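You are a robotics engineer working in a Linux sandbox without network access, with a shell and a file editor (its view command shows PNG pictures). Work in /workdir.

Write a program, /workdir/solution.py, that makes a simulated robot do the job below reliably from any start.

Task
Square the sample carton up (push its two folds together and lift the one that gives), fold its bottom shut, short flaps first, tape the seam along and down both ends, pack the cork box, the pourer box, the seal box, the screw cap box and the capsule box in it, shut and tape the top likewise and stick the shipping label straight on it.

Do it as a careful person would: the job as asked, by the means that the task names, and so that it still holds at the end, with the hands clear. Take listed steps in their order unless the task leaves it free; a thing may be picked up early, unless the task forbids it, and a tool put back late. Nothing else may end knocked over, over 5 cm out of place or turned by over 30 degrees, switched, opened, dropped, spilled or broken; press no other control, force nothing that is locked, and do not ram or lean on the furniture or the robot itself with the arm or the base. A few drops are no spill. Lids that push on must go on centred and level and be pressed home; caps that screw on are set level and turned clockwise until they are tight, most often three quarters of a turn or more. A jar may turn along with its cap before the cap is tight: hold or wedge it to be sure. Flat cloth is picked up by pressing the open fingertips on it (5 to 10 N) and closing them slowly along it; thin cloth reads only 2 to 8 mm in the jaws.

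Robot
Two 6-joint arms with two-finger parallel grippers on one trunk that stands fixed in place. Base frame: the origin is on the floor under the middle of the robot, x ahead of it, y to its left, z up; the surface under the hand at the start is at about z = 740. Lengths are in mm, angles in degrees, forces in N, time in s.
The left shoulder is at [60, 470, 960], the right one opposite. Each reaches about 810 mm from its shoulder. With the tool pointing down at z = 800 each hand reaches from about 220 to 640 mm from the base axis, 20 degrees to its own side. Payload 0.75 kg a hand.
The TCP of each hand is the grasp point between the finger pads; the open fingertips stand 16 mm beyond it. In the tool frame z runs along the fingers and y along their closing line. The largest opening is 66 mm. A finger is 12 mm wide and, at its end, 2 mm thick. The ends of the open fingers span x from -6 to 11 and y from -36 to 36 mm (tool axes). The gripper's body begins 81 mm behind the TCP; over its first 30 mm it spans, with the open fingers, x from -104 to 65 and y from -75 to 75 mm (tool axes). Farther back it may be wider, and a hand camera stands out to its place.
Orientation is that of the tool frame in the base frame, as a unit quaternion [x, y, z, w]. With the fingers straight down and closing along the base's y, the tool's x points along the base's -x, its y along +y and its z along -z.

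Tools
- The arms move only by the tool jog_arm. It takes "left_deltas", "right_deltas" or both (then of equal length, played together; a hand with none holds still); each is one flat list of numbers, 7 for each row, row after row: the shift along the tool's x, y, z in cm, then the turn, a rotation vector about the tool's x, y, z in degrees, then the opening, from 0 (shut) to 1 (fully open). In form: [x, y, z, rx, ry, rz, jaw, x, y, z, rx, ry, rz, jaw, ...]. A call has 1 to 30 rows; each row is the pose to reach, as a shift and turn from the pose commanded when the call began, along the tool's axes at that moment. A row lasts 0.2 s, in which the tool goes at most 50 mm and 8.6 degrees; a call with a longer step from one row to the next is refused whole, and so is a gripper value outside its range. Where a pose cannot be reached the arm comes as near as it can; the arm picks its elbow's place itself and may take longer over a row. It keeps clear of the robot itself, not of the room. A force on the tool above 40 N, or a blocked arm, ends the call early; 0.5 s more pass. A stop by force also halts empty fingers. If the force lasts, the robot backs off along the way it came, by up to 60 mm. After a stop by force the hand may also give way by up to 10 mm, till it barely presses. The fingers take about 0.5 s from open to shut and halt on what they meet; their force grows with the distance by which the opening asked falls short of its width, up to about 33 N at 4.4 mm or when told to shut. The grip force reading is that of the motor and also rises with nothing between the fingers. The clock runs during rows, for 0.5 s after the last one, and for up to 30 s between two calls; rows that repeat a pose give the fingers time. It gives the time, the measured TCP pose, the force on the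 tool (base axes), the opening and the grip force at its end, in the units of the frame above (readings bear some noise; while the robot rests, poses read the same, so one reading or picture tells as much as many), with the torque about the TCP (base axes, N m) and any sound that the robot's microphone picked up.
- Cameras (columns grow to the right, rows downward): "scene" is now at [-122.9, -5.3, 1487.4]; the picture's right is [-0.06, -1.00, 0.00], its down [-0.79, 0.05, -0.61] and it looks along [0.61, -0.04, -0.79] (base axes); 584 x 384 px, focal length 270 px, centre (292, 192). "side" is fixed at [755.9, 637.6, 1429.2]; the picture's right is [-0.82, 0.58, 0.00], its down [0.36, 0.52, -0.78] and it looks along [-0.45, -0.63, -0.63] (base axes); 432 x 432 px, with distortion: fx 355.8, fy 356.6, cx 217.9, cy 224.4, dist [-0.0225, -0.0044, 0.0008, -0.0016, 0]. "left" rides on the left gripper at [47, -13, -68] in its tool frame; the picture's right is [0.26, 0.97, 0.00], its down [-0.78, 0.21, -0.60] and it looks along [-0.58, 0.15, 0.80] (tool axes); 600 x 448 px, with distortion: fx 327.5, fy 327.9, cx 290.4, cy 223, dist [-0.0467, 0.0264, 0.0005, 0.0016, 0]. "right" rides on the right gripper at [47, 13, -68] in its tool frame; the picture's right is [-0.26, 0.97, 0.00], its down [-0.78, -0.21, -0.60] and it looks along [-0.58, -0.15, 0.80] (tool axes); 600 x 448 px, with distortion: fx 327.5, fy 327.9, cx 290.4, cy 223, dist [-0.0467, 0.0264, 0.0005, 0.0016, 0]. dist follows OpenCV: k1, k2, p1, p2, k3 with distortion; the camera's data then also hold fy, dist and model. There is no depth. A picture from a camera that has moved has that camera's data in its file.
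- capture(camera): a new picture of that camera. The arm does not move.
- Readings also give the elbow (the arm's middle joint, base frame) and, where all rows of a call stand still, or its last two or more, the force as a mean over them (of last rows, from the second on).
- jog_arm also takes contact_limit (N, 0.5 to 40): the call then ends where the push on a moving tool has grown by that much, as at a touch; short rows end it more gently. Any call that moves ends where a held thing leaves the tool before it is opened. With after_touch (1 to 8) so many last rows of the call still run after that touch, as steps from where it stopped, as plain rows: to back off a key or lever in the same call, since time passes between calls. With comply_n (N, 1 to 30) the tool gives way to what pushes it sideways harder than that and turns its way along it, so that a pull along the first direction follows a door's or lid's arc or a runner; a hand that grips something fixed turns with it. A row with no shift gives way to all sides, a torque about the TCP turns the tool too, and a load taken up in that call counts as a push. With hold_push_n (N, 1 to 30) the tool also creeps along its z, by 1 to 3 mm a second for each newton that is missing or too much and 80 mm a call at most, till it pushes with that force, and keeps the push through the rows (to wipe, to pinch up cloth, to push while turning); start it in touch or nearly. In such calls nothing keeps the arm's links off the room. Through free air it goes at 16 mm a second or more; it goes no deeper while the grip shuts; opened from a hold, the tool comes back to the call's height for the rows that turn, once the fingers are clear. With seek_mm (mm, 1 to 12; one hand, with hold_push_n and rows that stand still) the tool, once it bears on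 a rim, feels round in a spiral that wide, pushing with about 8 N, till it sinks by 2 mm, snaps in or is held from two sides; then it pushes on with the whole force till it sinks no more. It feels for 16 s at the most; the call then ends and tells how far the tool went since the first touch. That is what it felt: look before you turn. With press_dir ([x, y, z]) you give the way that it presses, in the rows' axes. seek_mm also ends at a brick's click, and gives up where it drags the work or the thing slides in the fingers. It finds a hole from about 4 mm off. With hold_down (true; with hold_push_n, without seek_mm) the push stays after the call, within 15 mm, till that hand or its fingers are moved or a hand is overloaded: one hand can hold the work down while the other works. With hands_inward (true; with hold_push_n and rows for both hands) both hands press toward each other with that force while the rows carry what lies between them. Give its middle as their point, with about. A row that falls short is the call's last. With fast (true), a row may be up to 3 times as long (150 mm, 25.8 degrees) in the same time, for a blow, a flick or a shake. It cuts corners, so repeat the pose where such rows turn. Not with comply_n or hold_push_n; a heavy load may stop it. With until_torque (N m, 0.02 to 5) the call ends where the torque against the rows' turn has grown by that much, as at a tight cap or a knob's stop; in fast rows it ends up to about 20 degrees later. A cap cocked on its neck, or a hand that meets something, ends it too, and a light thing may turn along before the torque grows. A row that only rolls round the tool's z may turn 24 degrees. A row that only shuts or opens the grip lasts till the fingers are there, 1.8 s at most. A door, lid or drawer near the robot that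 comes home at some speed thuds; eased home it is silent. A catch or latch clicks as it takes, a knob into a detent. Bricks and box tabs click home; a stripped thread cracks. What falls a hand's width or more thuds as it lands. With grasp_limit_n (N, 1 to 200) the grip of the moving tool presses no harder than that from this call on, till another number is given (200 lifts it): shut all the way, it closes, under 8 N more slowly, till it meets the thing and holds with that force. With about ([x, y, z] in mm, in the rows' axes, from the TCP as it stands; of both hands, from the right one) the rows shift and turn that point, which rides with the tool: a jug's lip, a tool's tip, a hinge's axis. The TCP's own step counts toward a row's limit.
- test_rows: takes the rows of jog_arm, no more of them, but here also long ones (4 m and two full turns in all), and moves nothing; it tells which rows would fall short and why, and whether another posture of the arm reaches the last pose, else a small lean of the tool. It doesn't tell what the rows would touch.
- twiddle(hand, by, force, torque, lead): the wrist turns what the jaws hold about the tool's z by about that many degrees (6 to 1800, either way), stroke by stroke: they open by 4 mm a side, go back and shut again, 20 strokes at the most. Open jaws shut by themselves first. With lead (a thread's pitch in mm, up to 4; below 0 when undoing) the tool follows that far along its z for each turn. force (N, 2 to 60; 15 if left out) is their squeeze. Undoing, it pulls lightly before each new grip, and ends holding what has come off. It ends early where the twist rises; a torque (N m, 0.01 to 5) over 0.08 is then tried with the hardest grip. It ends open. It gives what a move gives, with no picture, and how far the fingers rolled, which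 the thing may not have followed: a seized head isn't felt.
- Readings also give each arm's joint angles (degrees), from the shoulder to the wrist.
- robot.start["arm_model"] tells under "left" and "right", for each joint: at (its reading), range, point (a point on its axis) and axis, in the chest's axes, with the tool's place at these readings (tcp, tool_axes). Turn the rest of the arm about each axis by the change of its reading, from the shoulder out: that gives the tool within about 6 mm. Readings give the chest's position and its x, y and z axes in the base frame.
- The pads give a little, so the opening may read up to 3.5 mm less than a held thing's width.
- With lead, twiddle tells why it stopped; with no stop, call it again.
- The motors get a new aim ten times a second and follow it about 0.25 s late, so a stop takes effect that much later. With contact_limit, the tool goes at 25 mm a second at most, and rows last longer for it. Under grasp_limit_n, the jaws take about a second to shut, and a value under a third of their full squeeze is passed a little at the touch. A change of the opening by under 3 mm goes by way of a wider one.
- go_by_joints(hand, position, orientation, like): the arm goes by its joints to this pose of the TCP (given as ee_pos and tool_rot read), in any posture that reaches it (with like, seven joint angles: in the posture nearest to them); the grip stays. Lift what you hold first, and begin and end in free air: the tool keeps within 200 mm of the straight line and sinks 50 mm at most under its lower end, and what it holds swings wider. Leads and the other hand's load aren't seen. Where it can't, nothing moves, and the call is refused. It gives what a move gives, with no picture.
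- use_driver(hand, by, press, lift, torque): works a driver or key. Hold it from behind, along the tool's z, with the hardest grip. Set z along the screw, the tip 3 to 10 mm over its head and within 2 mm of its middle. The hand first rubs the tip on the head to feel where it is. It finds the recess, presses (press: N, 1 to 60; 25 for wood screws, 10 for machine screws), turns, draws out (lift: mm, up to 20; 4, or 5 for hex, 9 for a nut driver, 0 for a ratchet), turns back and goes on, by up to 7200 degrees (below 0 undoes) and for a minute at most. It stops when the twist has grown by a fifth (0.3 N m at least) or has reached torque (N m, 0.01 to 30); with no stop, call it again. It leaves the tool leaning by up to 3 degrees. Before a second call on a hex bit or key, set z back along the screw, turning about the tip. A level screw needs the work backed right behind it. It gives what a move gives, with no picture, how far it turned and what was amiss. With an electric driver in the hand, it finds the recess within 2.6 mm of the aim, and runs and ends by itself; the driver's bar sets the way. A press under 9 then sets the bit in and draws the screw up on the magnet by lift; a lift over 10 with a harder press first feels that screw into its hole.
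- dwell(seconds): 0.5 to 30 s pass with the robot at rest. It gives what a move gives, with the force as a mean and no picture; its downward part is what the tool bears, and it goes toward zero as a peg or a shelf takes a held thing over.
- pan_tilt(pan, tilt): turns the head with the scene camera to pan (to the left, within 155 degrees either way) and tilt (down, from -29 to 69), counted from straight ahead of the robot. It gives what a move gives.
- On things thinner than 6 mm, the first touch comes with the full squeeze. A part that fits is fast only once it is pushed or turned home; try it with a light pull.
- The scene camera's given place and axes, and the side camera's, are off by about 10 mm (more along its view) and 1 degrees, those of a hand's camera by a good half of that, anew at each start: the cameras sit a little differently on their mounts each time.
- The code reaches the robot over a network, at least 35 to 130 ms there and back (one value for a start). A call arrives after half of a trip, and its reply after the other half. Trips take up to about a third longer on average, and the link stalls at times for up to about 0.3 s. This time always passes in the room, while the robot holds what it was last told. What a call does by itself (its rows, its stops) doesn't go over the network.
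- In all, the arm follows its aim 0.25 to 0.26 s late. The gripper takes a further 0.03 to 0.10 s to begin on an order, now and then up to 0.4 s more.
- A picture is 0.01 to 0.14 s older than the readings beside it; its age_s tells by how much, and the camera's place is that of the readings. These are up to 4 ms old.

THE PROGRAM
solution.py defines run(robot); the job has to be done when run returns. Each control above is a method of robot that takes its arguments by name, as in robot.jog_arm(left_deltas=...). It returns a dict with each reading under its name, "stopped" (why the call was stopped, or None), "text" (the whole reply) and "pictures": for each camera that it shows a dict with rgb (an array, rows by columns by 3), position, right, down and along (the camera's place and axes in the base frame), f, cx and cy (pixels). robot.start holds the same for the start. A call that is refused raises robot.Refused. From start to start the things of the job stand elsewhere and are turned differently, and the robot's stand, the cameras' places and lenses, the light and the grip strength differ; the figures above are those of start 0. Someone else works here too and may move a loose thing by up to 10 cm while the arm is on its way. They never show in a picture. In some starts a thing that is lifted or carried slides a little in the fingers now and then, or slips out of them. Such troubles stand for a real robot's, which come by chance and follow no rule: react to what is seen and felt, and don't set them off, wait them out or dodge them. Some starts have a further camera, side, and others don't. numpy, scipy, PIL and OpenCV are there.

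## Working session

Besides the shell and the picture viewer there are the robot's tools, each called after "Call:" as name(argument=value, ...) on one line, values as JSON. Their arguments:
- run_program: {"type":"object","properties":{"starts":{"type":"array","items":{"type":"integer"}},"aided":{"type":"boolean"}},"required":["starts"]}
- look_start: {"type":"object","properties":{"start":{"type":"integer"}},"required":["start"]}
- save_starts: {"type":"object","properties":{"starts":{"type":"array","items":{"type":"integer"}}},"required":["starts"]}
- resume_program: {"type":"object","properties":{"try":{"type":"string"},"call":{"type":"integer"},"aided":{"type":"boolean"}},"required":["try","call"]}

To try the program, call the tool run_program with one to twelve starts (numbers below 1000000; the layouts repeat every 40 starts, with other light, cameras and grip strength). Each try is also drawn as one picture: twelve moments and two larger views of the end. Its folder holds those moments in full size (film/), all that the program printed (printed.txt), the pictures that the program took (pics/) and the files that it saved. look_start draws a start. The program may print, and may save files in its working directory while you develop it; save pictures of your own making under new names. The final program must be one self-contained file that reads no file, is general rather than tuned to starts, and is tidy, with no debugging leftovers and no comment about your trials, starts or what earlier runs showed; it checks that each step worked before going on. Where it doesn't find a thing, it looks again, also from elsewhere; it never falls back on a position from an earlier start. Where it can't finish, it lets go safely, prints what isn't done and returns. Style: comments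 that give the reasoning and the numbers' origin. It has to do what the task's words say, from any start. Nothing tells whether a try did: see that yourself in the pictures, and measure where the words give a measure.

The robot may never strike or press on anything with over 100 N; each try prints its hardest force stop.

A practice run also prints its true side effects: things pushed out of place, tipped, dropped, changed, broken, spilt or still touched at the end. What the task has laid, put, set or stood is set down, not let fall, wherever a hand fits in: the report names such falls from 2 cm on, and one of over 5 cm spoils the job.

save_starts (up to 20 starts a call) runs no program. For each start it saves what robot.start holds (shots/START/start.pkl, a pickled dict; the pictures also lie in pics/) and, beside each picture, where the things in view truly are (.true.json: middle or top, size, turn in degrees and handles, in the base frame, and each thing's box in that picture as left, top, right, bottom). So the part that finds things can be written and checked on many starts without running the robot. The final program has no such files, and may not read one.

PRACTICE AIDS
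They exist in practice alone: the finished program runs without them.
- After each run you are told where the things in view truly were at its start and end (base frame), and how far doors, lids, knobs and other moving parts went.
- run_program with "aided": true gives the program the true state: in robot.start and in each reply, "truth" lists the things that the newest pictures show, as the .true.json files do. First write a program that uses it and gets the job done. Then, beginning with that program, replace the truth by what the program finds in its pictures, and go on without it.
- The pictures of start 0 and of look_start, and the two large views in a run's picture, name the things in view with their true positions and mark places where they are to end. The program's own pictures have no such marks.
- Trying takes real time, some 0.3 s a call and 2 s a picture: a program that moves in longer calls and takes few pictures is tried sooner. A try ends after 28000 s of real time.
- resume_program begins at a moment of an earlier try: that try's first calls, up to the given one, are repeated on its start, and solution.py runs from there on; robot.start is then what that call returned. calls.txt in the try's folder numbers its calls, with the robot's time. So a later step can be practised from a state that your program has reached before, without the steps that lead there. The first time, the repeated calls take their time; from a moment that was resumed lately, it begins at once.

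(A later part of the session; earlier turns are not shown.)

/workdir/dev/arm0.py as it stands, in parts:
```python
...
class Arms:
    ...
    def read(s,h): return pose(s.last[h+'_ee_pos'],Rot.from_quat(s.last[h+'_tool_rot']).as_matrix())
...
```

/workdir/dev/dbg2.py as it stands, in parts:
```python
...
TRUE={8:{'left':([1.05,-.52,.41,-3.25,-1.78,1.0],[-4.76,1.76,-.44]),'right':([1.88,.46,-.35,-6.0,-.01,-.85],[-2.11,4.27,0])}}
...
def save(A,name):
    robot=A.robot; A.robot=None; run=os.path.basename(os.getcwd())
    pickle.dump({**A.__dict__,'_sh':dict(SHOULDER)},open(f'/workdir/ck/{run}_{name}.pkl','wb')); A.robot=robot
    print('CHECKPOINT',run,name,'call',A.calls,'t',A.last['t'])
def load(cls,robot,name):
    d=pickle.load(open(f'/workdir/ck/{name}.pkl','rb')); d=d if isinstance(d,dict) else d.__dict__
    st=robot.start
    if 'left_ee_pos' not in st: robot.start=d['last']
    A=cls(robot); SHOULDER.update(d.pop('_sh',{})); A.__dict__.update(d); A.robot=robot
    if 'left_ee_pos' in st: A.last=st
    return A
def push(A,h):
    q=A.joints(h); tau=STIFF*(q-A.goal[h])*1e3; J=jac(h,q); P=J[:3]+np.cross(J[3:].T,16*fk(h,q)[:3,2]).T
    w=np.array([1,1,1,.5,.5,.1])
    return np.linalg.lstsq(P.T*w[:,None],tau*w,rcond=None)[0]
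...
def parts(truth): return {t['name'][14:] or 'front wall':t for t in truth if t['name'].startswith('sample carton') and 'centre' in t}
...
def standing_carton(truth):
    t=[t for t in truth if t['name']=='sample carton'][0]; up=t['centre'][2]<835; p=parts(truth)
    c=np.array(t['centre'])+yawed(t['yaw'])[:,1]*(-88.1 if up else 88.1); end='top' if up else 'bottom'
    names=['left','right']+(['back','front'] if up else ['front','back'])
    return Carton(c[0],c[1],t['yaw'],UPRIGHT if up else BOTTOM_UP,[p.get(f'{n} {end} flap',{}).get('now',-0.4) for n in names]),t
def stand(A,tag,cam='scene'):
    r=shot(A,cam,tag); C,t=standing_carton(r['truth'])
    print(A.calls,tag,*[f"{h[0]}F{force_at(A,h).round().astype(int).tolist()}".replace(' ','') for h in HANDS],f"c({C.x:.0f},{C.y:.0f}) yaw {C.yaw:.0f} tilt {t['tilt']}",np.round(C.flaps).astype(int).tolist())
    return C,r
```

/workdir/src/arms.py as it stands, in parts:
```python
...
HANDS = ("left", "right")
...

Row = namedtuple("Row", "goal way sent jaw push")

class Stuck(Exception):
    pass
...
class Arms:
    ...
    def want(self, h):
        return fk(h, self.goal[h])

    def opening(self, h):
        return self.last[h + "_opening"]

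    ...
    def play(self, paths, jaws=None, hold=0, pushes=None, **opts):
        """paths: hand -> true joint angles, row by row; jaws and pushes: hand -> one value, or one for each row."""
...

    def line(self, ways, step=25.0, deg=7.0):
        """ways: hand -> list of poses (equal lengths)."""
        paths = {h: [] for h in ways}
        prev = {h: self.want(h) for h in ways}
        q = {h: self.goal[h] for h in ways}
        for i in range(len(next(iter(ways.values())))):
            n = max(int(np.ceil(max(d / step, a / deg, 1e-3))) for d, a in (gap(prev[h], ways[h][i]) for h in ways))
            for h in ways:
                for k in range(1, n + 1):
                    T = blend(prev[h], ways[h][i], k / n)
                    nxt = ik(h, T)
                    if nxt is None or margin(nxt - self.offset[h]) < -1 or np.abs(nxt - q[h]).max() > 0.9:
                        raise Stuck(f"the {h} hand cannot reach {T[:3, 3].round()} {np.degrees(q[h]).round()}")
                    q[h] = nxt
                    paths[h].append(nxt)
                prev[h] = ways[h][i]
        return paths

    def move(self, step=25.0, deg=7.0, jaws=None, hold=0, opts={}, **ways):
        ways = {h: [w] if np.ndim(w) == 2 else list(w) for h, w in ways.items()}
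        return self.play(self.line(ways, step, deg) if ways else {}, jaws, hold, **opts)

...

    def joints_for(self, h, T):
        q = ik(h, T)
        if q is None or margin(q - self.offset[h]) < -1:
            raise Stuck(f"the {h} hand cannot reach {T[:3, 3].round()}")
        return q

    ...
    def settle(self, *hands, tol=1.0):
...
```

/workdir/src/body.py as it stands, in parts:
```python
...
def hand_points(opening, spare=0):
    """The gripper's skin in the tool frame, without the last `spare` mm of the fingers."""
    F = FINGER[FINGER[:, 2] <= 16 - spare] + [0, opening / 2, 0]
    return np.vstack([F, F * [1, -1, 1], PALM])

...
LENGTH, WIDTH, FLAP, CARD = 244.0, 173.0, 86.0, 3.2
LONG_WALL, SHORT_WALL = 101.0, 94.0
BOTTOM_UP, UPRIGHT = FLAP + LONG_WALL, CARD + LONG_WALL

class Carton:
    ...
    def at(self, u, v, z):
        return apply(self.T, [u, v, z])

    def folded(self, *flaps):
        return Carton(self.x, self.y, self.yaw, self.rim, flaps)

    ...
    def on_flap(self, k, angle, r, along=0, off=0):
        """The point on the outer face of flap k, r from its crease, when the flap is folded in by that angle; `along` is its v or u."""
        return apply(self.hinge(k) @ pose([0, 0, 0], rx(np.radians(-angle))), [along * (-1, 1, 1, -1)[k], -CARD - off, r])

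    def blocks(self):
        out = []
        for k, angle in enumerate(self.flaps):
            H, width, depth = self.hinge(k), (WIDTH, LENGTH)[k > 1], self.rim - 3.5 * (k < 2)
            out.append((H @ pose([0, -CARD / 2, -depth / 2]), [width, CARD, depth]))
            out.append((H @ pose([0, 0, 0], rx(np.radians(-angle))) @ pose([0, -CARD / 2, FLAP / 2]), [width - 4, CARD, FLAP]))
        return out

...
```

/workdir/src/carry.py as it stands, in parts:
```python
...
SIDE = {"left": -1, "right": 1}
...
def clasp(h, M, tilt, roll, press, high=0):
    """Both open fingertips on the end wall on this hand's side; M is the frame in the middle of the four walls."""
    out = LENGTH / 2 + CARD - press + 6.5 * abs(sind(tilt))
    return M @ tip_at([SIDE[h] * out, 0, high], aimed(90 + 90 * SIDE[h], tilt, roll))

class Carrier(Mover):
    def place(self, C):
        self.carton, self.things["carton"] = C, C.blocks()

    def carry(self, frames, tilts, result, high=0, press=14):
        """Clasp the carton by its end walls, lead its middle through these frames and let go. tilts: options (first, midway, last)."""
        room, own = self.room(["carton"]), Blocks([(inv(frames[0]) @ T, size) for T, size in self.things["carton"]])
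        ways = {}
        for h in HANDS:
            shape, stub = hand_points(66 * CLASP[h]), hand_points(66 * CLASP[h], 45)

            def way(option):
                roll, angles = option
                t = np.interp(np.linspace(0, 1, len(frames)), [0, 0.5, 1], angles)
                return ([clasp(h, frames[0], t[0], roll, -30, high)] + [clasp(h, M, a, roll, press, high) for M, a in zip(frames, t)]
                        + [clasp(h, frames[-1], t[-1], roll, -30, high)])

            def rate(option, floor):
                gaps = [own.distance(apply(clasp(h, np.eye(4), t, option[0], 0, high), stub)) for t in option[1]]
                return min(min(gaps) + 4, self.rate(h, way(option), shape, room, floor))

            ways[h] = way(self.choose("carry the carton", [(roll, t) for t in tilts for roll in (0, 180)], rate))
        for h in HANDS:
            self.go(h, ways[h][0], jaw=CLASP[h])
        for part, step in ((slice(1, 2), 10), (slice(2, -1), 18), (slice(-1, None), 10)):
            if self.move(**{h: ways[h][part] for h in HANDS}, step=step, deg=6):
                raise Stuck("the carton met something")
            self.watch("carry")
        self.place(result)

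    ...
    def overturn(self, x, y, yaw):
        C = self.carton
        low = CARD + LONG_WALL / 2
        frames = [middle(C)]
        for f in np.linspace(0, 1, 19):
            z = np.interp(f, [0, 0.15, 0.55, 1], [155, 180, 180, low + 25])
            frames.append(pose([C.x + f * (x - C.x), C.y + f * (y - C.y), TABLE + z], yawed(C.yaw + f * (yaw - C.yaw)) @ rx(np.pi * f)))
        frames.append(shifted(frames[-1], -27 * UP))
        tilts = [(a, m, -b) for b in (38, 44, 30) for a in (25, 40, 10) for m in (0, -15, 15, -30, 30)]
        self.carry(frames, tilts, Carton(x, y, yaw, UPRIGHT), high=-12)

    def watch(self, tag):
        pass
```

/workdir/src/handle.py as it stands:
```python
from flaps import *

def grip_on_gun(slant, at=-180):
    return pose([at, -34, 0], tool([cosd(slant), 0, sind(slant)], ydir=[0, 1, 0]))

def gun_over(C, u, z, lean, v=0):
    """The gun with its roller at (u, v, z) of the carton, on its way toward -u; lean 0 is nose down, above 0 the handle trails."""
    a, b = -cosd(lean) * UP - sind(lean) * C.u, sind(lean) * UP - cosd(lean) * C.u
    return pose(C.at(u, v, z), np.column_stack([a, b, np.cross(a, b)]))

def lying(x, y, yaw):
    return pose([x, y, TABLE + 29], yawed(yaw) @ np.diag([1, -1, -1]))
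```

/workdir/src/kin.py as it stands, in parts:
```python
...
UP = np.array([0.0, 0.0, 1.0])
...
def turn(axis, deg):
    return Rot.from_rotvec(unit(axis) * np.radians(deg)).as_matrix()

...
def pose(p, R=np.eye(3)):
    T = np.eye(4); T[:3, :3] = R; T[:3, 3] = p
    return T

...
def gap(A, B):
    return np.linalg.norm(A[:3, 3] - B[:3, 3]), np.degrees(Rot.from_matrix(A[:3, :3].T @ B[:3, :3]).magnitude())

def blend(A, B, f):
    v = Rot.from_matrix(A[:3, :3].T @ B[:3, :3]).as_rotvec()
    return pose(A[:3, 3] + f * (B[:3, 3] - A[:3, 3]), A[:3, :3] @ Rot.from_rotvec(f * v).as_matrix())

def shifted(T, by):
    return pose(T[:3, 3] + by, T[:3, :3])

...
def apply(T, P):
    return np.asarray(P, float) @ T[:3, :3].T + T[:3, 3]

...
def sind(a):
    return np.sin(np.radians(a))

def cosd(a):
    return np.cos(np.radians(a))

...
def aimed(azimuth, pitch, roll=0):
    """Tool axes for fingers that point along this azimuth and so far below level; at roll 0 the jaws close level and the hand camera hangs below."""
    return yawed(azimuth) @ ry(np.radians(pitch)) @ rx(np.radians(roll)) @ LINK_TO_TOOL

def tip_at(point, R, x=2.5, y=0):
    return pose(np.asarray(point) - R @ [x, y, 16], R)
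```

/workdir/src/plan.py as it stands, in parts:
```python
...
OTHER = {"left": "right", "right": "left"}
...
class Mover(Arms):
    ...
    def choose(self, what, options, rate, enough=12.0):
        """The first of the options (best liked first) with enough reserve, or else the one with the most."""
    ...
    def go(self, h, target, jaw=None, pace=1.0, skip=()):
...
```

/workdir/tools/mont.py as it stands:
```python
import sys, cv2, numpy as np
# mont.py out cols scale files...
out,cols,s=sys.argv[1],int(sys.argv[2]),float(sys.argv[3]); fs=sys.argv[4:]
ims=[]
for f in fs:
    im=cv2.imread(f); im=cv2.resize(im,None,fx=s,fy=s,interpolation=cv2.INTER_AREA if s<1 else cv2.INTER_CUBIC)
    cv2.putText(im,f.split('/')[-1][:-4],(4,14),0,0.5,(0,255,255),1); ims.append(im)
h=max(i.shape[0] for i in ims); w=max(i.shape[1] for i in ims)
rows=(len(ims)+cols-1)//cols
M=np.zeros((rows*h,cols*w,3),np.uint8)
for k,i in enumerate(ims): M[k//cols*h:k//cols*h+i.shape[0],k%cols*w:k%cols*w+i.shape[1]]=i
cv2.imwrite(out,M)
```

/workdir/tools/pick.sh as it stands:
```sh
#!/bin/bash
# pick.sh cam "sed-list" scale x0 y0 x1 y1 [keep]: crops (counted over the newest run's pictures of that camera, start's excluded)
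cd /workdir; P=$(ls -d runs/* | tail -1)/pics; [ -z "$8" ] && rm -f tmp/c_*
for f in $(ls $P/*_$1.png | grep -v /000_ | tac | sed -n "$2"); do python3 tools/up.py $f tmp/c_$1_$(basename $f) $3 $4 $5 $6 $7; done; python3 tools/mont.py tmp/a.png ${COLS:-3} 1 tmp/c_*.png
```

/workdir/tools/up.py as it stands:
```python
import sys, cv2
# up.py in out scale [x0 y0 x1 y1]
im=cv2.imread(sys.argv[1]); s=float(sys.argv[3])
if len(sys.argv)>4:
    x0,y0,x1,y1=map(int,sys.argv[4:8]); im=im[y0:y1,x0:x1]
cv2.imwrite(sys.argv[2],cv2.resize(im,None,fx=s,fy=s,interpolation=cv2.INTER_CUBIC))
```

View /workdir/tmp/a.png

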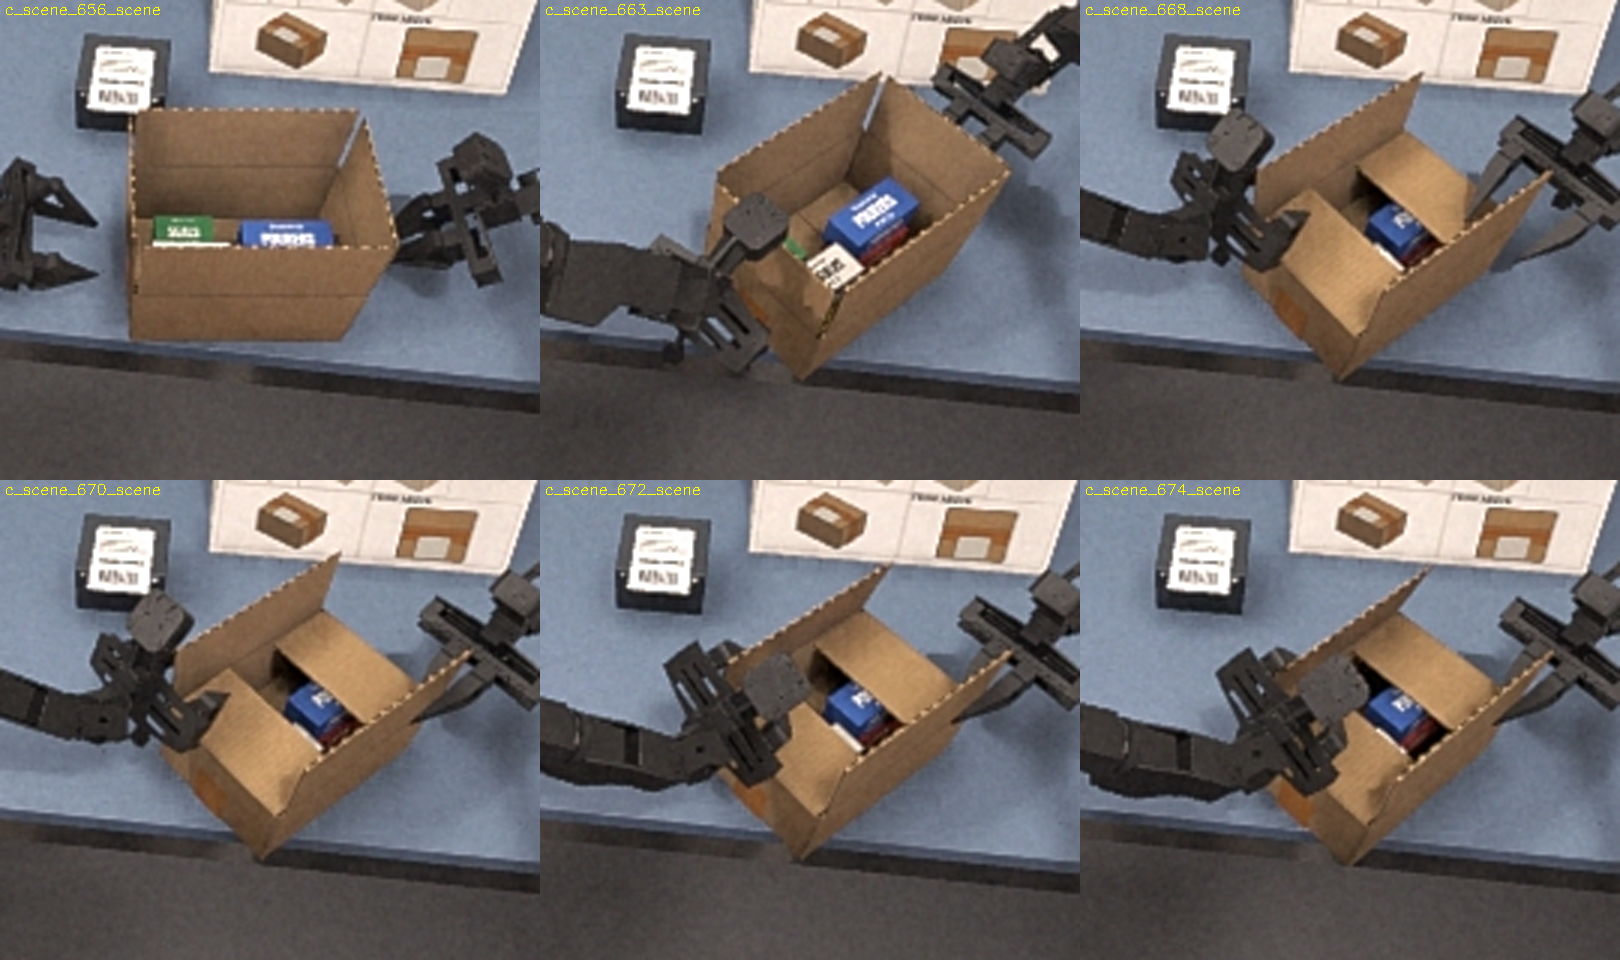

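```bash
cd /workdir; cat > tmp/lg2.py <<'E'
import sys; sys.path[:0]=['/workdir/dev']
from dbg2 import *
from handle import *
for h in HANDS: SHOULDER[h]=RATED_SHOULDER[h]+TRUE[8][h][1]
L=pickle.load(open(f'runs/{sys.argv[1]}/log.pkl','rb'))
for e in L:
    C,t=standing_carton(e['truth'])
    out=[]
    for h in HANDS:
        T=inv(C.T)@fk(h,e['q'][h]); o=e['op'][h]/2
        out.append(f"{h} tips {apply(T,[9,o,16]).round(1)} {apply(T,[9,-o,16]).round(1)} pitch {np.degrees(np.arcsin(-T[2,2])):.1f} op {2*o}")
    print(e['tag'],np.round(C.flaps),'; '.join(out))
    if e['tag']=='down': print([ (k,p['centre'],p['now']) for k,p in parts(e['truth']).items() if 'now' in p])
E
python3 tmp/lg2.py 051_start8
```

```text
start [-1. -0.  1. -1.] left tips [-154.5  -38.1  -33.8] [-155.4   27.8  -32.3] pitch 34.4 op 66.0; right tips [160.2 -10.9 -48.5] [160.1   6.1 -48.7] pitch 35.1 op 17.1
start [-1. -0.  1. -1.] left tips [-167.5   32.   -42.3] [-166.5  -34.   -42.2] pitch 57.6 op 66.0; right tips [158.   -5.9 -46.6] [157.8  11.2 -46.6] pitch 34.8 op 17.1
down [83. 91.  1. -1.] left tips [-68.6 120.1   3.3] [-67.1  54.2   4. ] pitch 24.5 op 66.0; right tips [  75.  -116.2   -5.4] [ 73.7 -50.2  -4.2] pitch 25.8 op 66.0
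[('front top flap', [436.0, -102.0, 887.0], -1.2), ('right top flap', [427.0, -220.0, 839.0], 91.0), ('left top flap', [319.0, -105.0, 845.0], 83.1), ('back top flap', [311.0, -222.0, 886.0], 1.2), ('back wall', [311.0, -223.0, 792.0], 90.5), ('right wall', [457.0, -251.0, 793.0], 89.5), ('left wall', [290.0, -74.0, 793.0], 89.5), ('right bottom flap', [427.0, -220.0, 746.0], 89.7)]
clamp [84. 91.  0. -1.] left tips [-67.  119.9   2. ] [-66.7  53.9   2.5] pitch 24.5 op 66.0; right tips [ 73.8 -87.7  -6.2] [ 73.8 -84.6  -6.2] pitch 26.0 op 3.1
30 [87. 91.  0. 11.] left tips [-65.4  96.8  32.7] [-62.2  39.1   0.8] pitch 21.6 op 66.0; right tips [ 73.8 -87.9  -6.2] [ 73.8 -84.8  -6.2] pitch 25.9 op 3.1
45 [81. 91.  0. 13.] left tips [-59.1  86.6  39.2] [-58.5  27.8   9.3] pitch 22.6 op 66.0; right tips [ 72.9 -87.9  -6.5] [ 73.  -84.8  -6.5] pitch 26.0 op 3.1
92 [79. 91.  0. 10.] left tips [-46.4  84.5  25.5] [-45.9  18.5  23.7] pitch 23.5 op 66.0; right tips [ 73.9 -87.5  -6.5] [ 74.  -84.4  -6.4] pitch 25.9 op 3.1
swap [81. 94. -2. -0.] left tips [-49.4  91.6   4.9] [-49.8  88.2   4.9] pitch 27.3 op 3.4; right tips [  62.9 -143.5   -7.7] [ 72.3 -82.   -7.5] pitch 26.0 op 62.3
```

```bash
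cd /workdir; python3 - <<'E'
p='src/arms.py'; s=open(p).read()
a=s.index("    def line(self"); b=s.index("    def joints_for")
s=s[:a]+'''    def move(self, step=25.0, deg=7.0, hold=0, **ways):
        """Lead the hands in step through their stops (poses or Stops). A row covers `step` mm, `deg` degrees, 3 N or a quarter of the jaws' travel at most."""
        ways = {h: [w if isinstance(w, Stop) else Stop(w) for w in (way if isinstance(way, list) else [way])] for h, way in ways.items()}
        now = {h: Stop(self.want(h), self.push[h], self.jaw[h]) for h in ways}
        paths, pushes, jaws = ({h: [] for h in ways} for _ in range(3))
        for stops in zip(*ways.values()):
            to = {h: Stop(*(old if new is None else new for old, new in zip(now[h], stop))) for h, stop in zip(ways, stops)}
            rows = max(max(*np.divide(gap(now[h].pose, to[h].pose), (step, deg)), np.linalg.norm(to[h].push - now[h].push) / 3,
                           abs(to[h].jaw - now[h].jaw) * 4, 0.01) for h in ways)
            for h, f in product(ways, np.linspace(0, 1, int(np.ceil(rows - 1e-6)) + 1)[1:]):
                q = self.joints_for(h, blend(now[h].pose, to[h].pose, f))
                if np.abs(q - (paths[h] or [self.goal[h]])[-1]).max() > 0.9:
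                    raise Stuck(f"the {h} wrist would have to flip")
                paths[h].append(q)
                pushes[h].append(now[h].push + f * (to[h].push - now[h].push))
                jaws[h].append(now[h].jaw + f * (to[h].jaw - now[h].jaw))
            now = to
        return self.play(paths, jaws, hold, pushes)

'''+s[b:]
s=s.replace('''Row = namedtuple("Row", "goal way sent jaw push")''','''Row = namedtuple("Row", "goal way sent jaw push")
Stop = namedtuple("Stop", "pose push jaw", defaults=(None, None, None))
FREE = np.zeros(3)''')
open(p,'w').write(s)
p='src/body.py'; s=open(p).read()
s=s.replace("BOTTOM_UP, UPRIGHT = FLAP + LONG_WALL, CARD + LONG_WALL","BOTTOM_UP, UPRIGHT = FLAP + LONG_WALL, CARD / 2 + LONG_WALL")
s=s.replace("-CARD - off, r]","-CARD / 2 - off, r]").replace("pose([0, -CARD / 2, -depth / 2])","pose([0, 0, -depth / 2])").replace("pose([0, -CARD / 2, FLAP / 2])","pose([0, 0, FLAP / 2])")
open(p,'w').write(s)
p='dev/dbg2.py'; s=open(p).read()
s=s.replace("(-88.1 if up else 88.1)","(-86.5 if up else 86.5)")
open(p,'w').write(s)
p='src/carry.py'; s=open(p).read()
s=s.replace("out = LENGTH / 2 + CARD - press","out = (LENGTH + CARD) / 2 - press").replace("press=14","press=12.5").replace("low = CARD + LONG_WALL / 2","low = UPRIGHT - LONG_WALL / 2")
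open(p,'w').write(s)
E
cat > src/flaps.py <<'E'
from pack import *

FINGER_U = 66.0
# The outer fingertip's way over a long flap: distance from the seam, height over the crease, roll of the hand; push inward and down.
COMB = [(119.5, -11, 0, 0, 3), (110, 0, 10, 0, 3), (100, 12, 20, 0.5, 3), (89, 22, 30, 1, 3), (76, 22, 30, 1.5, 3), (64, 28, 30, 1.5, 3), (50, 38, 28, 1.5, 2.5)]
SWEEP = [(112, 22, 0, 0, 0), (100, 52, 0, 0, 0), (85, 53, 0, 0.5, 0), (68, 50, 0, 1, 0.5), (50, 38, 0, 1, 1)]

def fingers_inward(C, h, over):
    """With `over` the hand is upside down. Either way the finger's lower edge slopes by 11 degrees."""
    return aimed(C.yaw + 90 + 90 * SIDE[h], 30 if over else 26, 180 * over)

def astride(C, h, style, angle, off=0):
    """Jaws astride a long flap, the inner fingertip on the short flap at this hand's end."""
    (side, over), r = style, np.interp(angle, [0, 100], [66, LENGTH / 2 - FINGER_U])
    T = tip_at(C.on_flap(SIDE[h] > 0, angle, r, side * WIDTH / 2, off), fingers_inward(C, h, over), x=np.interp(angle, [20, 50], [9, -4] if over else [-4, 9]))
    return Stop(T, (-SIDE[h] * cosd(angle) * C.u - sind(angle) * UP) * (off == 0) * angle * 0.03)

def combing(C, h, style, v, z, roll, inward, down, jaw=1.0):
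    side, over = style
    R = turn(C.u, side * roll) @ fingers_inward(C, h, over)
    T = tip_at(C.at(SIDE[h] * FINGER_U, side * v, z), R, x=-4 if over else 9, y=33 * jaw * np.sign(side * C.v @ R[:, 1]))
    return Stop(T, -side * inward * C.v - down * UP, jaw)

def arc(roll, r=53):
    return [(WIDTH / 2 - r * sind(a) + CARD / 2 * cosd(a), r * cosd(a) + CARD / 2 * sind(a), roll * (90 - a) / 45, 2 * cosd(a), a / 30) for a in (55, 65, 75, 83, 90)]

class Folder(Packer):
    def fold_way(self, C, h, style, first):
        stops = [astride(C, h, style, 0, 35), astride(C, h, style, 50)]
        stops += [combing(C, h, style, *p) for p in (COMB + arc(28) if first else COMB[:1] + SWEEP + arc(0)) + [(50, 75, 0, 0, 0)]]
        return [stop.pose for stop in stops]

    def comb(self, h, style, stops, **kw):
        if self.move(**{h: [combing(self.carton, h, style, *stop) for stop in stops]}, **kw):
            raise Stuck("a long flap does not give")

    def fold_flaps(self, first="left", side=1):
        C, room, style, second = self.carton, self.room(["carton"]), {}, OTHER[first]
        for h, s in ((first, side), (second, -side)):
            style[h] = self.choose("fold the flaps", ((s, 0), (s, 1)), lambda o, floor: self.rate(h, self.fold_way(C, h, o, h == first), hand_points(66), room, floor))
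            self.go(h, astride(C, h, style[h], 0, 35).pose, jaw=1.0)
        self.settle(*HANDS, tol=2)
        if self.move(**{h: [astride(C, h, style[h], a) for a in range(0, 101, 10)] for h in HANDS}, step=7):
            raise Stuck("a short flap does not give")
        self.watch("down")
        self.move(**{second: Stop(jaw=0.0)}, hold=2)
        self.watch("clamp")
        self.comb(first, style[first], COMB[:5], step=6, deg=4)
        self.watch("30")
        self.comb(first, style[first], COMB[5:], step=6, deg=4)
        self.watch("45")
        self.comb(first, style[first], arc(28), step=6, deg=4)
        self.watch("92")
        self.comb(first, style[first], [(33, 1.6, 0, 0, 8, 0.0)])
        self.move(**{second: Stop(push=FREE, jaw=1.0)}, hold=1)
        self.watch("swap")
        self.comb(second, style[second], SWEEP, step=8)
        self.watch("45")
        self.comb(second, style[second], arc(0), step=6)
        self.watch("92")
        self.comb(first, style[first], [(33, 1.6, 0, 0, 10, 1.0)])
        self.watch("both")
        self.move(**{second: [Stop(push=FREE), shifted(self.want(second), 60 * UP + 40 * SIDE[second] * C.u)]}, step=15)
        self.watch("off")
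        self.place(C.folded(90, 90, 90, 90))
E
cat > solution.py <<'E'
import sys; sys.path[:0]=['/workdir/dev']
from dbg2 import *
from handle import *
def run(robot):
    A=load(Folder,robot,'051_start8_pre'); A.calls=572
    C,r=stand(A,'start'); A.place(C.folded(0,0,0,0))
    Folder.watch=lambda A,tag: stand(A,tag)
    A.fold_flaps('left',1); C,r=stand(A,'s'); save(A,'end')
E
grep -n "move(\|trace(\|line(" src/pack.py src/carry.py src/plan.py
```

```text
src/pack.py:55:        if self.move(**{h: way[1:]}, step=14):
src/pack.py:61:        self.move(**{h: way[0]}, step=20)
src/pack.py:69:        stopped = self.move(**{h: way[-2::-1]}, step=22)
src/pack.py:73:        self.move(**{h: way[1:]}, step=30)
src/carry.py:39:            if self.move(**{h: ways[h][part] for h in HANDS}, step=step, deg=6):
```

Call:
resume_program(try="051_start8", call=572, aided=true)

```text
start 8: the program crashed; ended at 846 s after 20 calls; force stops 1, the hardest at 40 N; side effects: sample carton is still touched; sample carton back top is still touched; sample carton right top is still touched; sample carton front top is still touched; sample carton left top is still touched; picture: runs/052_start8/film.png
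truly, at the start (base frame, mm): sample carton middle [445.0, -165.0, 742.0], turned -90.0 degrees; cork box middle [326.0, 32.0, 759.0], turned -162.0 degrees; sample carton inside top [400.0, -165.0, 828.0], turned -90.0 degrees; pourer box middle [420.0, 50.0, 760.0], turned -93.0 degrees; seal box middle [342.0, 160.0, 757.0], turned -141.0 degrees; screw cap box middle [372.0, 253.0, 758.0], turned -11.0 degrees; capsule box middle [498.0, 204.0, 760.0], turned -21.0 degrees; shipping label middle [605.0, 60.0, 815.0], turned -90.0 degrees; sample carton left bottom flap middle [355.0, -130.0, 749.0], turned to 0.0 degrees (shut 90.0, open 0.0); sample carton front bottom flap middle [351.0, -165.0, 742.0], turned to 0.0 degrees (shut 90.0, open 0.0); sample carton left wall middle [445.0, -130.0, 749.0], turned to 2.0 degrees (shut 90.0, open 0.0); sample carton left top flap middle [535.0, -130.0, 749.0], turned to 0.0 degrees (shut 90.0, open 0.0); sample carton back bottom flap middle [351.0, -335.0, 752.0], turned to 0.0 degrees (shut 90.0, open 0.0); sample carton front top flap middle [539.0, -165.0, 742.0], turned to 0.0 degrees (shut 90.0, open 0.0); sample carton back wall middle [445.0, -335.0, 752.0], turned to 178.0 degrees (shut 90.0, open 0.0); sample carton right bottom flap middle [355.0, -370.0, 745.0], turned to -0.0 degrees (shut 90.0, open 0.0)
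truly, at the end (base frame, mm): sample carton middle [449.0, -81.0, 790.0], turned -34.0 degrees; cork box middle [438.0, -188.0, 790.0], turned 146.0 degrees; pourer box middle [449.0, -176.0, 826.0], turned -34.0 degrees; shipping label middle [605.0, 60.0, 815.0], turned -90.0 degrees; sample carton front top flap middle [460.0, -65.0, 881.0], turned to 9.1 degrees (shut 90.0, open 0.0); sample carton back top flap middle [361.0, -208.0, 930.0], turned to -17.7 degrees (shut 90.0, open 0.0); sample carton left top flap middle [343.0, -96.0, 861.0], turned to 87.2 degrees (shut 90.0, open 0.0); sample carton back wall middle [354.0, -219.0, 838.0], turned to 88.9 degrees (shut 90.0, open 0.0); sample carton right top flap middle [476.0, -181.0, 864.0], turned to 81.8 degrees (shut 90.0, open 0.0); sample carton left wall middle [300.0, -83.0, 814.0], turned to 91.1 degrees (shut 90.0, open 0.0); sample carton left bottom flap middle [328.0, -118.0, 769.0], turned to 89.7 degrees (shut 90.0, open 0.0); sample carton right wall middle [503.0, -218.0, 814.0], turned to 91.1 degrees (shut 90.0, open 0.0); sample carton right bottom flap middle [460.0, -204.0, 768.0], turned to 89.7 degrees (shut 90.0, open 0.0); label feeder middle [631.0, 60.0, 777.0], turned -90.0 degrees; red tape gun middle [480.0, -609.0, 769.0], turned 14.0 degrees; leaflet middle [809.0, -270.0, 873.0], turned -90.0 degrees
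truly, parts that move: sample carton left bottom flap turns from 90 (shut) to 0 (open) degrees: 0 at the start, 0 to 89.7 on the way, 89.7 at the end; sample carton front bottom flap turns from 90 (shut) to 0 (open) degrees: 0 at the start, 0 to 89.7 on the way, 89.7 at the end; sample carton left wall turns from 90 (shut) to 0 (open) degrees: 2 at the start, 2 to 91.1 on the way, 91.1 at the end; sample carton left top flap turns from 90 (shut) to 0 (open) degrees: 0 at the start, -1.4 to 100 on the way, 87.2 at the end; sample carton back bottom flap turns from 90 (shut) to 0 (open) degrees: 0 at the start, 0 to 89.8 on the way, 89.8 at the end; sample carton front top flap turns from 90 (shut) to 0 (open) degrees: 0 at the start, -1.3 to 17.4 on the way, 9.1 at the end; sample carton back wall turns from 90 (shut) to 0 (open) degrees: 178 at the start, 88.9 to 178 on the way, 88.9 at the end; sample carton right bottom flap turns from 90 (shut) to 0 (open) degrees: -0 at the start, -0 to 89.7 on the way, 89.7 at the end
573 start lF[1,-1,-1] rF[0,0,0] c(374,-162) yaw -46 tilt 90 [-1, 0, 1, -1]
  plan fold the flaps (1, 0) 19.2
  plan fold the flaps (-1, 0) 16.8
580 down lF[-7,11,2] rF[1,0,-3] c(374,-164) yaw -47 tilt 90 [100, 99, 1, -1]
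582 clamp lF[-7,10,2] rF[1,0,-3] c(375,-160) yaw -46 tilt 90 [100, 98, 1, -1]
584 30 lF[-1,6,0] rF[2,-4,-2] c(377,-166) yaw -45 tilt 90 [92, 98, 1, 8]
586 45 lF[2,2,-4] rF[2,-4,-2] c(375,-167) yaw -44 tilt 90 [92, 98, 1, 17]
588 92 lF[3,10,0] rF[2,-4,-2] c(375,-167) yaw -44 tilt 90 [81, 98, 1, 9]
591 swap lF[-5,22,-1] rF[1,-9,3] c(378,-162) yaw -37 tilt 90 [86, 99, -1, 2]
call 592 stopped in row 18 (right hand): the force on the tool passed its limit at 40 N (the readings are from after the stop); the commanded pose is now the measured one []
Traceback (most recent call last):
  File "solution.py", line 8, in run
    A.fold_flaps('left',1); C,r=stand(A,'s'); save(A,'end')
    ~~~~~~~~~~~~^^^^^^^^^^
  File "/workdir/src/flaps.py", line 57, in fold_flaps
    self.comb(second, style[second], SWEEP, step=8)
    ~~~~~~~~~^^^^^^^^^^^^^^^^^^^^^^^^^^^^^^^^^^^^^^
  File "/workdir/src/flaps.py", line 35, in comb
    raise Stuck("a long flap does not give")
arms.Stuck: a long flap does not give
```

```bash
cd /workdir; python3 tmp/lg2.py $(ls runs | tail -1) | grep -v '^\['
```

```text
start [-1. -0.  1. -1.] left tips [-167.5   30.4  -40.8] [-166.5  -35.6  -40.8] pitch 57.6 op 66.0; right tips [158.1  -7.3 -44.9] [157.9   9.8 -44.9] pitch 34.9 op 17.1
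down [100.  99.   1.  -1.] left tips [-74.9 122.7 -11.2] [-72.9  56.8 -10.2] pitch 26.7 op 66.0; right tips [  67.5 -115.1  -13.3] [ 65.4 -49.2 -10.8] pitch 26.9 op 66.0
clamp [100.  98.   1.  -1.] left tips [-70.9 120.4 -11.8] [-70.   54.4 -10.7] pitch 26.7 op 66.0; right tips [ 68.2 -88.6 -11.5] [ 68.2 -85.5 -11.5] pitch 26.9 op 3.1
30 [92. 98.  1.  8.] left tips [-68.5 101.5  28.5] [-67.1  47.   -2.2] pitch 22.5 op 62.6; right tips [ 67.7 -89.5 -11.7] [ 67.8 -86.4 -11.7] pitch 26.9 op 3.1
45 [92. 98.  1. 17.] left tips [-68.5  82.6  26.6] [-69.1  23.4  -2.7] pitch 24.8 op 66.0; right tips [ 66.4 -89.1 -11.8] [ 66.5 -86.1 -11.7] pitch 26.9 op 3.1
92 [81. 98.  1.  9.] left tips [-58.1  87.3  10.3] [-56.8  21.4   8.2] pitch 25.8 op 66.0; right tips [ 66.6 -88.8 -11.7] [ 66.7 -85.7 -11.7] pitch 26.9 op 3.1
swap [86. 99. -1.  2.] left tips [-56.4  89.1  -0.5] [-56.7  85.8  -0.5] pitch 28.1 op 3.4; right tips [  56.  -144.5  -11.5] [ 64.8 -83.1 -11.4] pitch 26.4 op 62.0
```

```bash
cd /workdir; COLS=2 tools/pick.sh scene '2,5p' 6 260 110 400 220; ls runs/052_start8/pics | head -20
```

```text
665_scene.json
665_scene.png
666_scene.json
666_scene.png
673_scene.json
673_scene.png
675_scene.json
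675_scene.png
677_scene.json
677_scene.png
679_scene.json
679_scene.png
681_scene.json
681_scene.png
684_scene.json
684_scene.png
```

View /workdir/tmp/a.png

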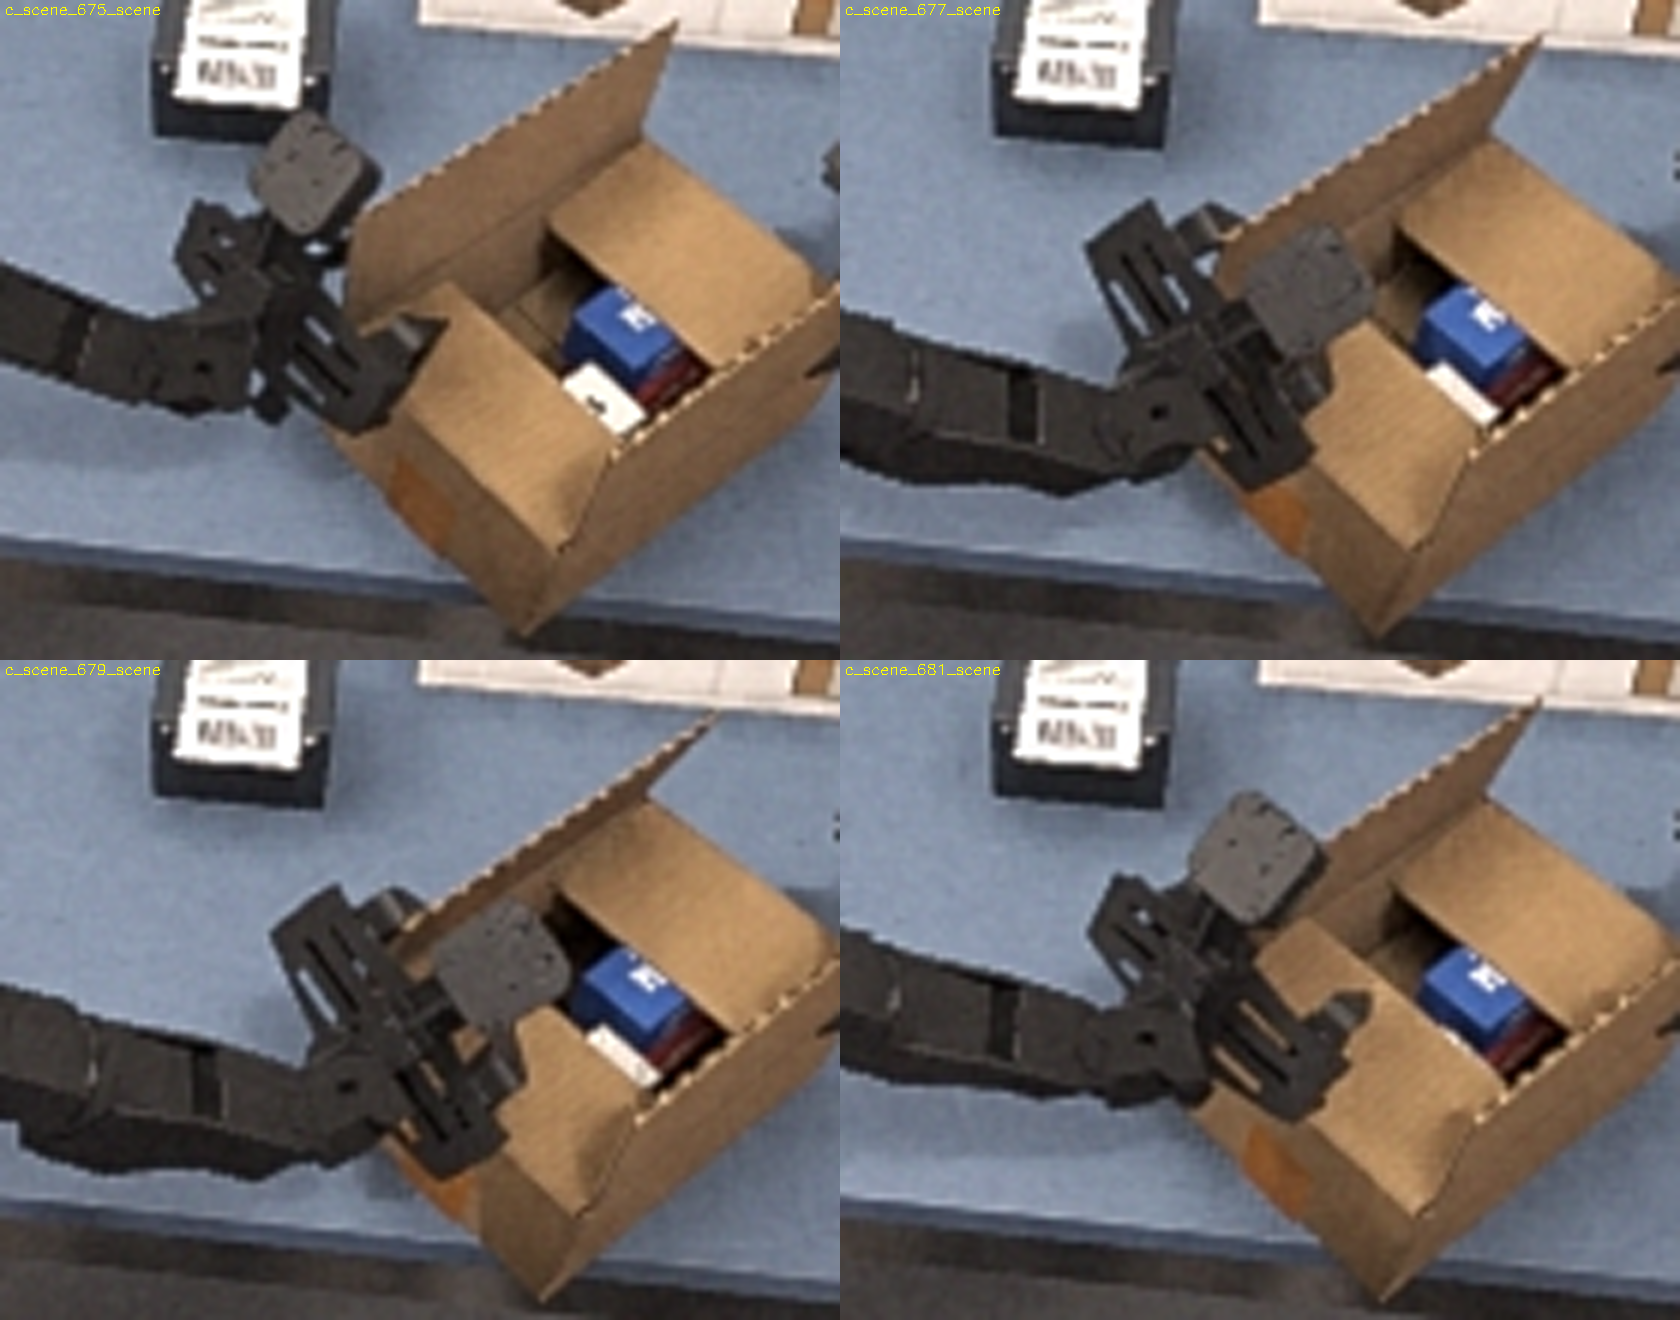

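```bash
cd /workdir
cat > src/flaps.py <<'E'
from pack import *

FINGER_U = 70.0
INNER_V = 30.0

def fingers_inward(C, h, style, roll=0):
    """With `over` the hand is upside down. Either way the finger's lower edge slopes by 11 degrees."""
    side, over = style
    return turn(C.u, side * roll) @ aimed(C.yaw + 90 + 90 * SIDE[h], 30 if over else 26, 180 * over)

def on_short_flap(C, h, style, v, angle, off=0, roll=0, jaw=1.0):
    """Jaws astride a long flap, the inner fingertip on the short flap at this hand's end, v from the seam."""
    (side, over), R = style, fingers_inward(C, h, style, roll)
    T = tip_at(C.on_flap(SIDE[h] > 0, angle, LENGTH / 2 - FINGER_U, side * v, off), R,
               x=np.interp(angle, [20, 50], [9, -4] if over else [-4, 9]), y=-33 * jaw * np.sign(side * C.v @ R[:, 1]))
    return Stop(T, (-SIDE[h] * cosd(angle) * C.u - sind(angle) * UP) * np.interp(angle, [0, 90, 100], [0, 2, 3.5]), jaw)

def on_long_flap(C, h, style, angle, r=55, off=0, roll=0, jaw=1.0, press=0):
    """The outer fingertip on the long flap."""
    (side, over), R = style, fingers_inward(C, h, style, roll)
    T = tip_at(C.on_flap(2 + (side > 0), angle, r, SIDE[h] * FINGER_U, off), R, x=-4 if over else 9, y=33 * jaw * np.sign(side * C.v @ R[:, 1]))
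    return Stop(T, (-side * cosd(angle) * C.v - sind(angle) * UP) * (press or np.interp(angle, [0, 15, 90], [0, 0.7, 2.5])), jaw)

def leading_hand(C, h, style):
    return dict(short=[on_short_flap(C, h, style, INNER_V, 0, 35)] + [on_short_flap(C, h, style, INNER_V, a) for a in range(0, 101, 10)],
                draw=[on_short_flap(C, h, style, INNER_V, 100, 0, roll, jaw) for roll, jaw in ((18, 1), (36, 1), (36, 0.72))],
                long=[on_long_flap(C, h, style, a, r, 0, roll) for a, r, roll in ((42, 45, 32), (50, 55, 24), (60, 55, 16), (70, 55, 8), (80, 55, 0), (90, 55, 0))])

def second_hand(C, h, style):
    return dict(short=[on_short_flap(C, h, style, WIDTH / 2 - 33, 0, 35)] + [on_short_flap(C, h, style, WIDTH / 2 - 33, a) for a in range(0, 101, 10)],
                long=[on_long_flap(C, h, style, 0, 25, 25), on_long_flap(C, h, style, 0, 55, 12)] + [on_long_flap(C, h, style, a) for a in range(0, 91, 10)])

class Folder(Packer):
    def fold_flaps(self, first="left", side=1):
        C, room, style, plan, second = self.carton, self.room(["carton"]), {}, {}, OTHER[first]
        for h, s, role in ((first, side, leading_hand), (second, -side, second_hand)):
            rate = lambda o, floor: self.rate(h, [stop.pose for part in role(C, h, o).values() for stop in part], hand_points(66), room, floor)
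            style[h] = self.choose("fold the flaps", ((s, 0), (s, 1)), rate)
            plan[h] = role(C, h, style[h])
            self.go(h, plan[h]["short"][0].pose, jaw=1.0)
        self.settle(*HANDS, tol=2)
        self.lead("a short flap", **{h: plan[h]["short"] for h in HANDS}, step=7)
        self.watch("down")
        self.move(**{second: Stop(jaw=0.0)}, hold=2)
        self.watch("clamp")
        self.lead("a long flap", **{first: plan[first]["draw"][:2]}, step=6, deg=4)
        self.watch("rolled")
        self.lead("a long flap", **{first: plan[first]["draw"][2:]}, hold=1)
        self.watch("drawn")
        self.lead("a long flap", **{first: plan[first]["long"][:2]}, step=6, deg=4)
        self.watch("50")
        self.lead("a long flap", **{first: plan[first]["long"][2:]}, step=6, deg=4)
        self.watch("90")
        self.lead("a long flap", **{first: on_long_flap(C, first, style[first], 90, jaw=0.0, press=8)})
        self.move(**{second: Stop(push=FREE, jaw=1.0)}, hold=1)
        self.watch("swap")
        self.lead("a long flap", **{second: plan[second]["long"][:7]}, step=8)
        self.watch("40")
        self.lead("a long flap", **{second: plan[second]["long"][7:]}, step=6)
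        self.watch("90")

    def lead(self, what, **kw):
        if self.move(**kw):
            raise Stuck(f"{what} does not give")
E
cat > solution.py <<'E'
import sys; sys.path[:0]=['/workdir/dev']
from dbg2 import *
from handle import *
def watch(A,tag):
    C,r=stand(A,tag)
    for h in HANDS:
        o=A.opening(h)/2; f=lambda T:(apply(inv(C.T)@T,[9,o,16]).round().astype(int).tolist(),apply(inv(C.T)@T,[9,-o,16]).round().astype(int).tolist())
        print('     ',h,*f(A.tcp(h)),'want',*f(A.want(h)))
def run(robot):
    A=load(Folder,robot,'051_start8_pre'); A.calls=572
    C,r=stand(A,'start'); A.place(C.folded(0,0,0,0))
    Folder.watch=watch
    A.fold_flaps('left',1); del Folder.watch; save(A,'end')
E
```

```text
(no output)
```

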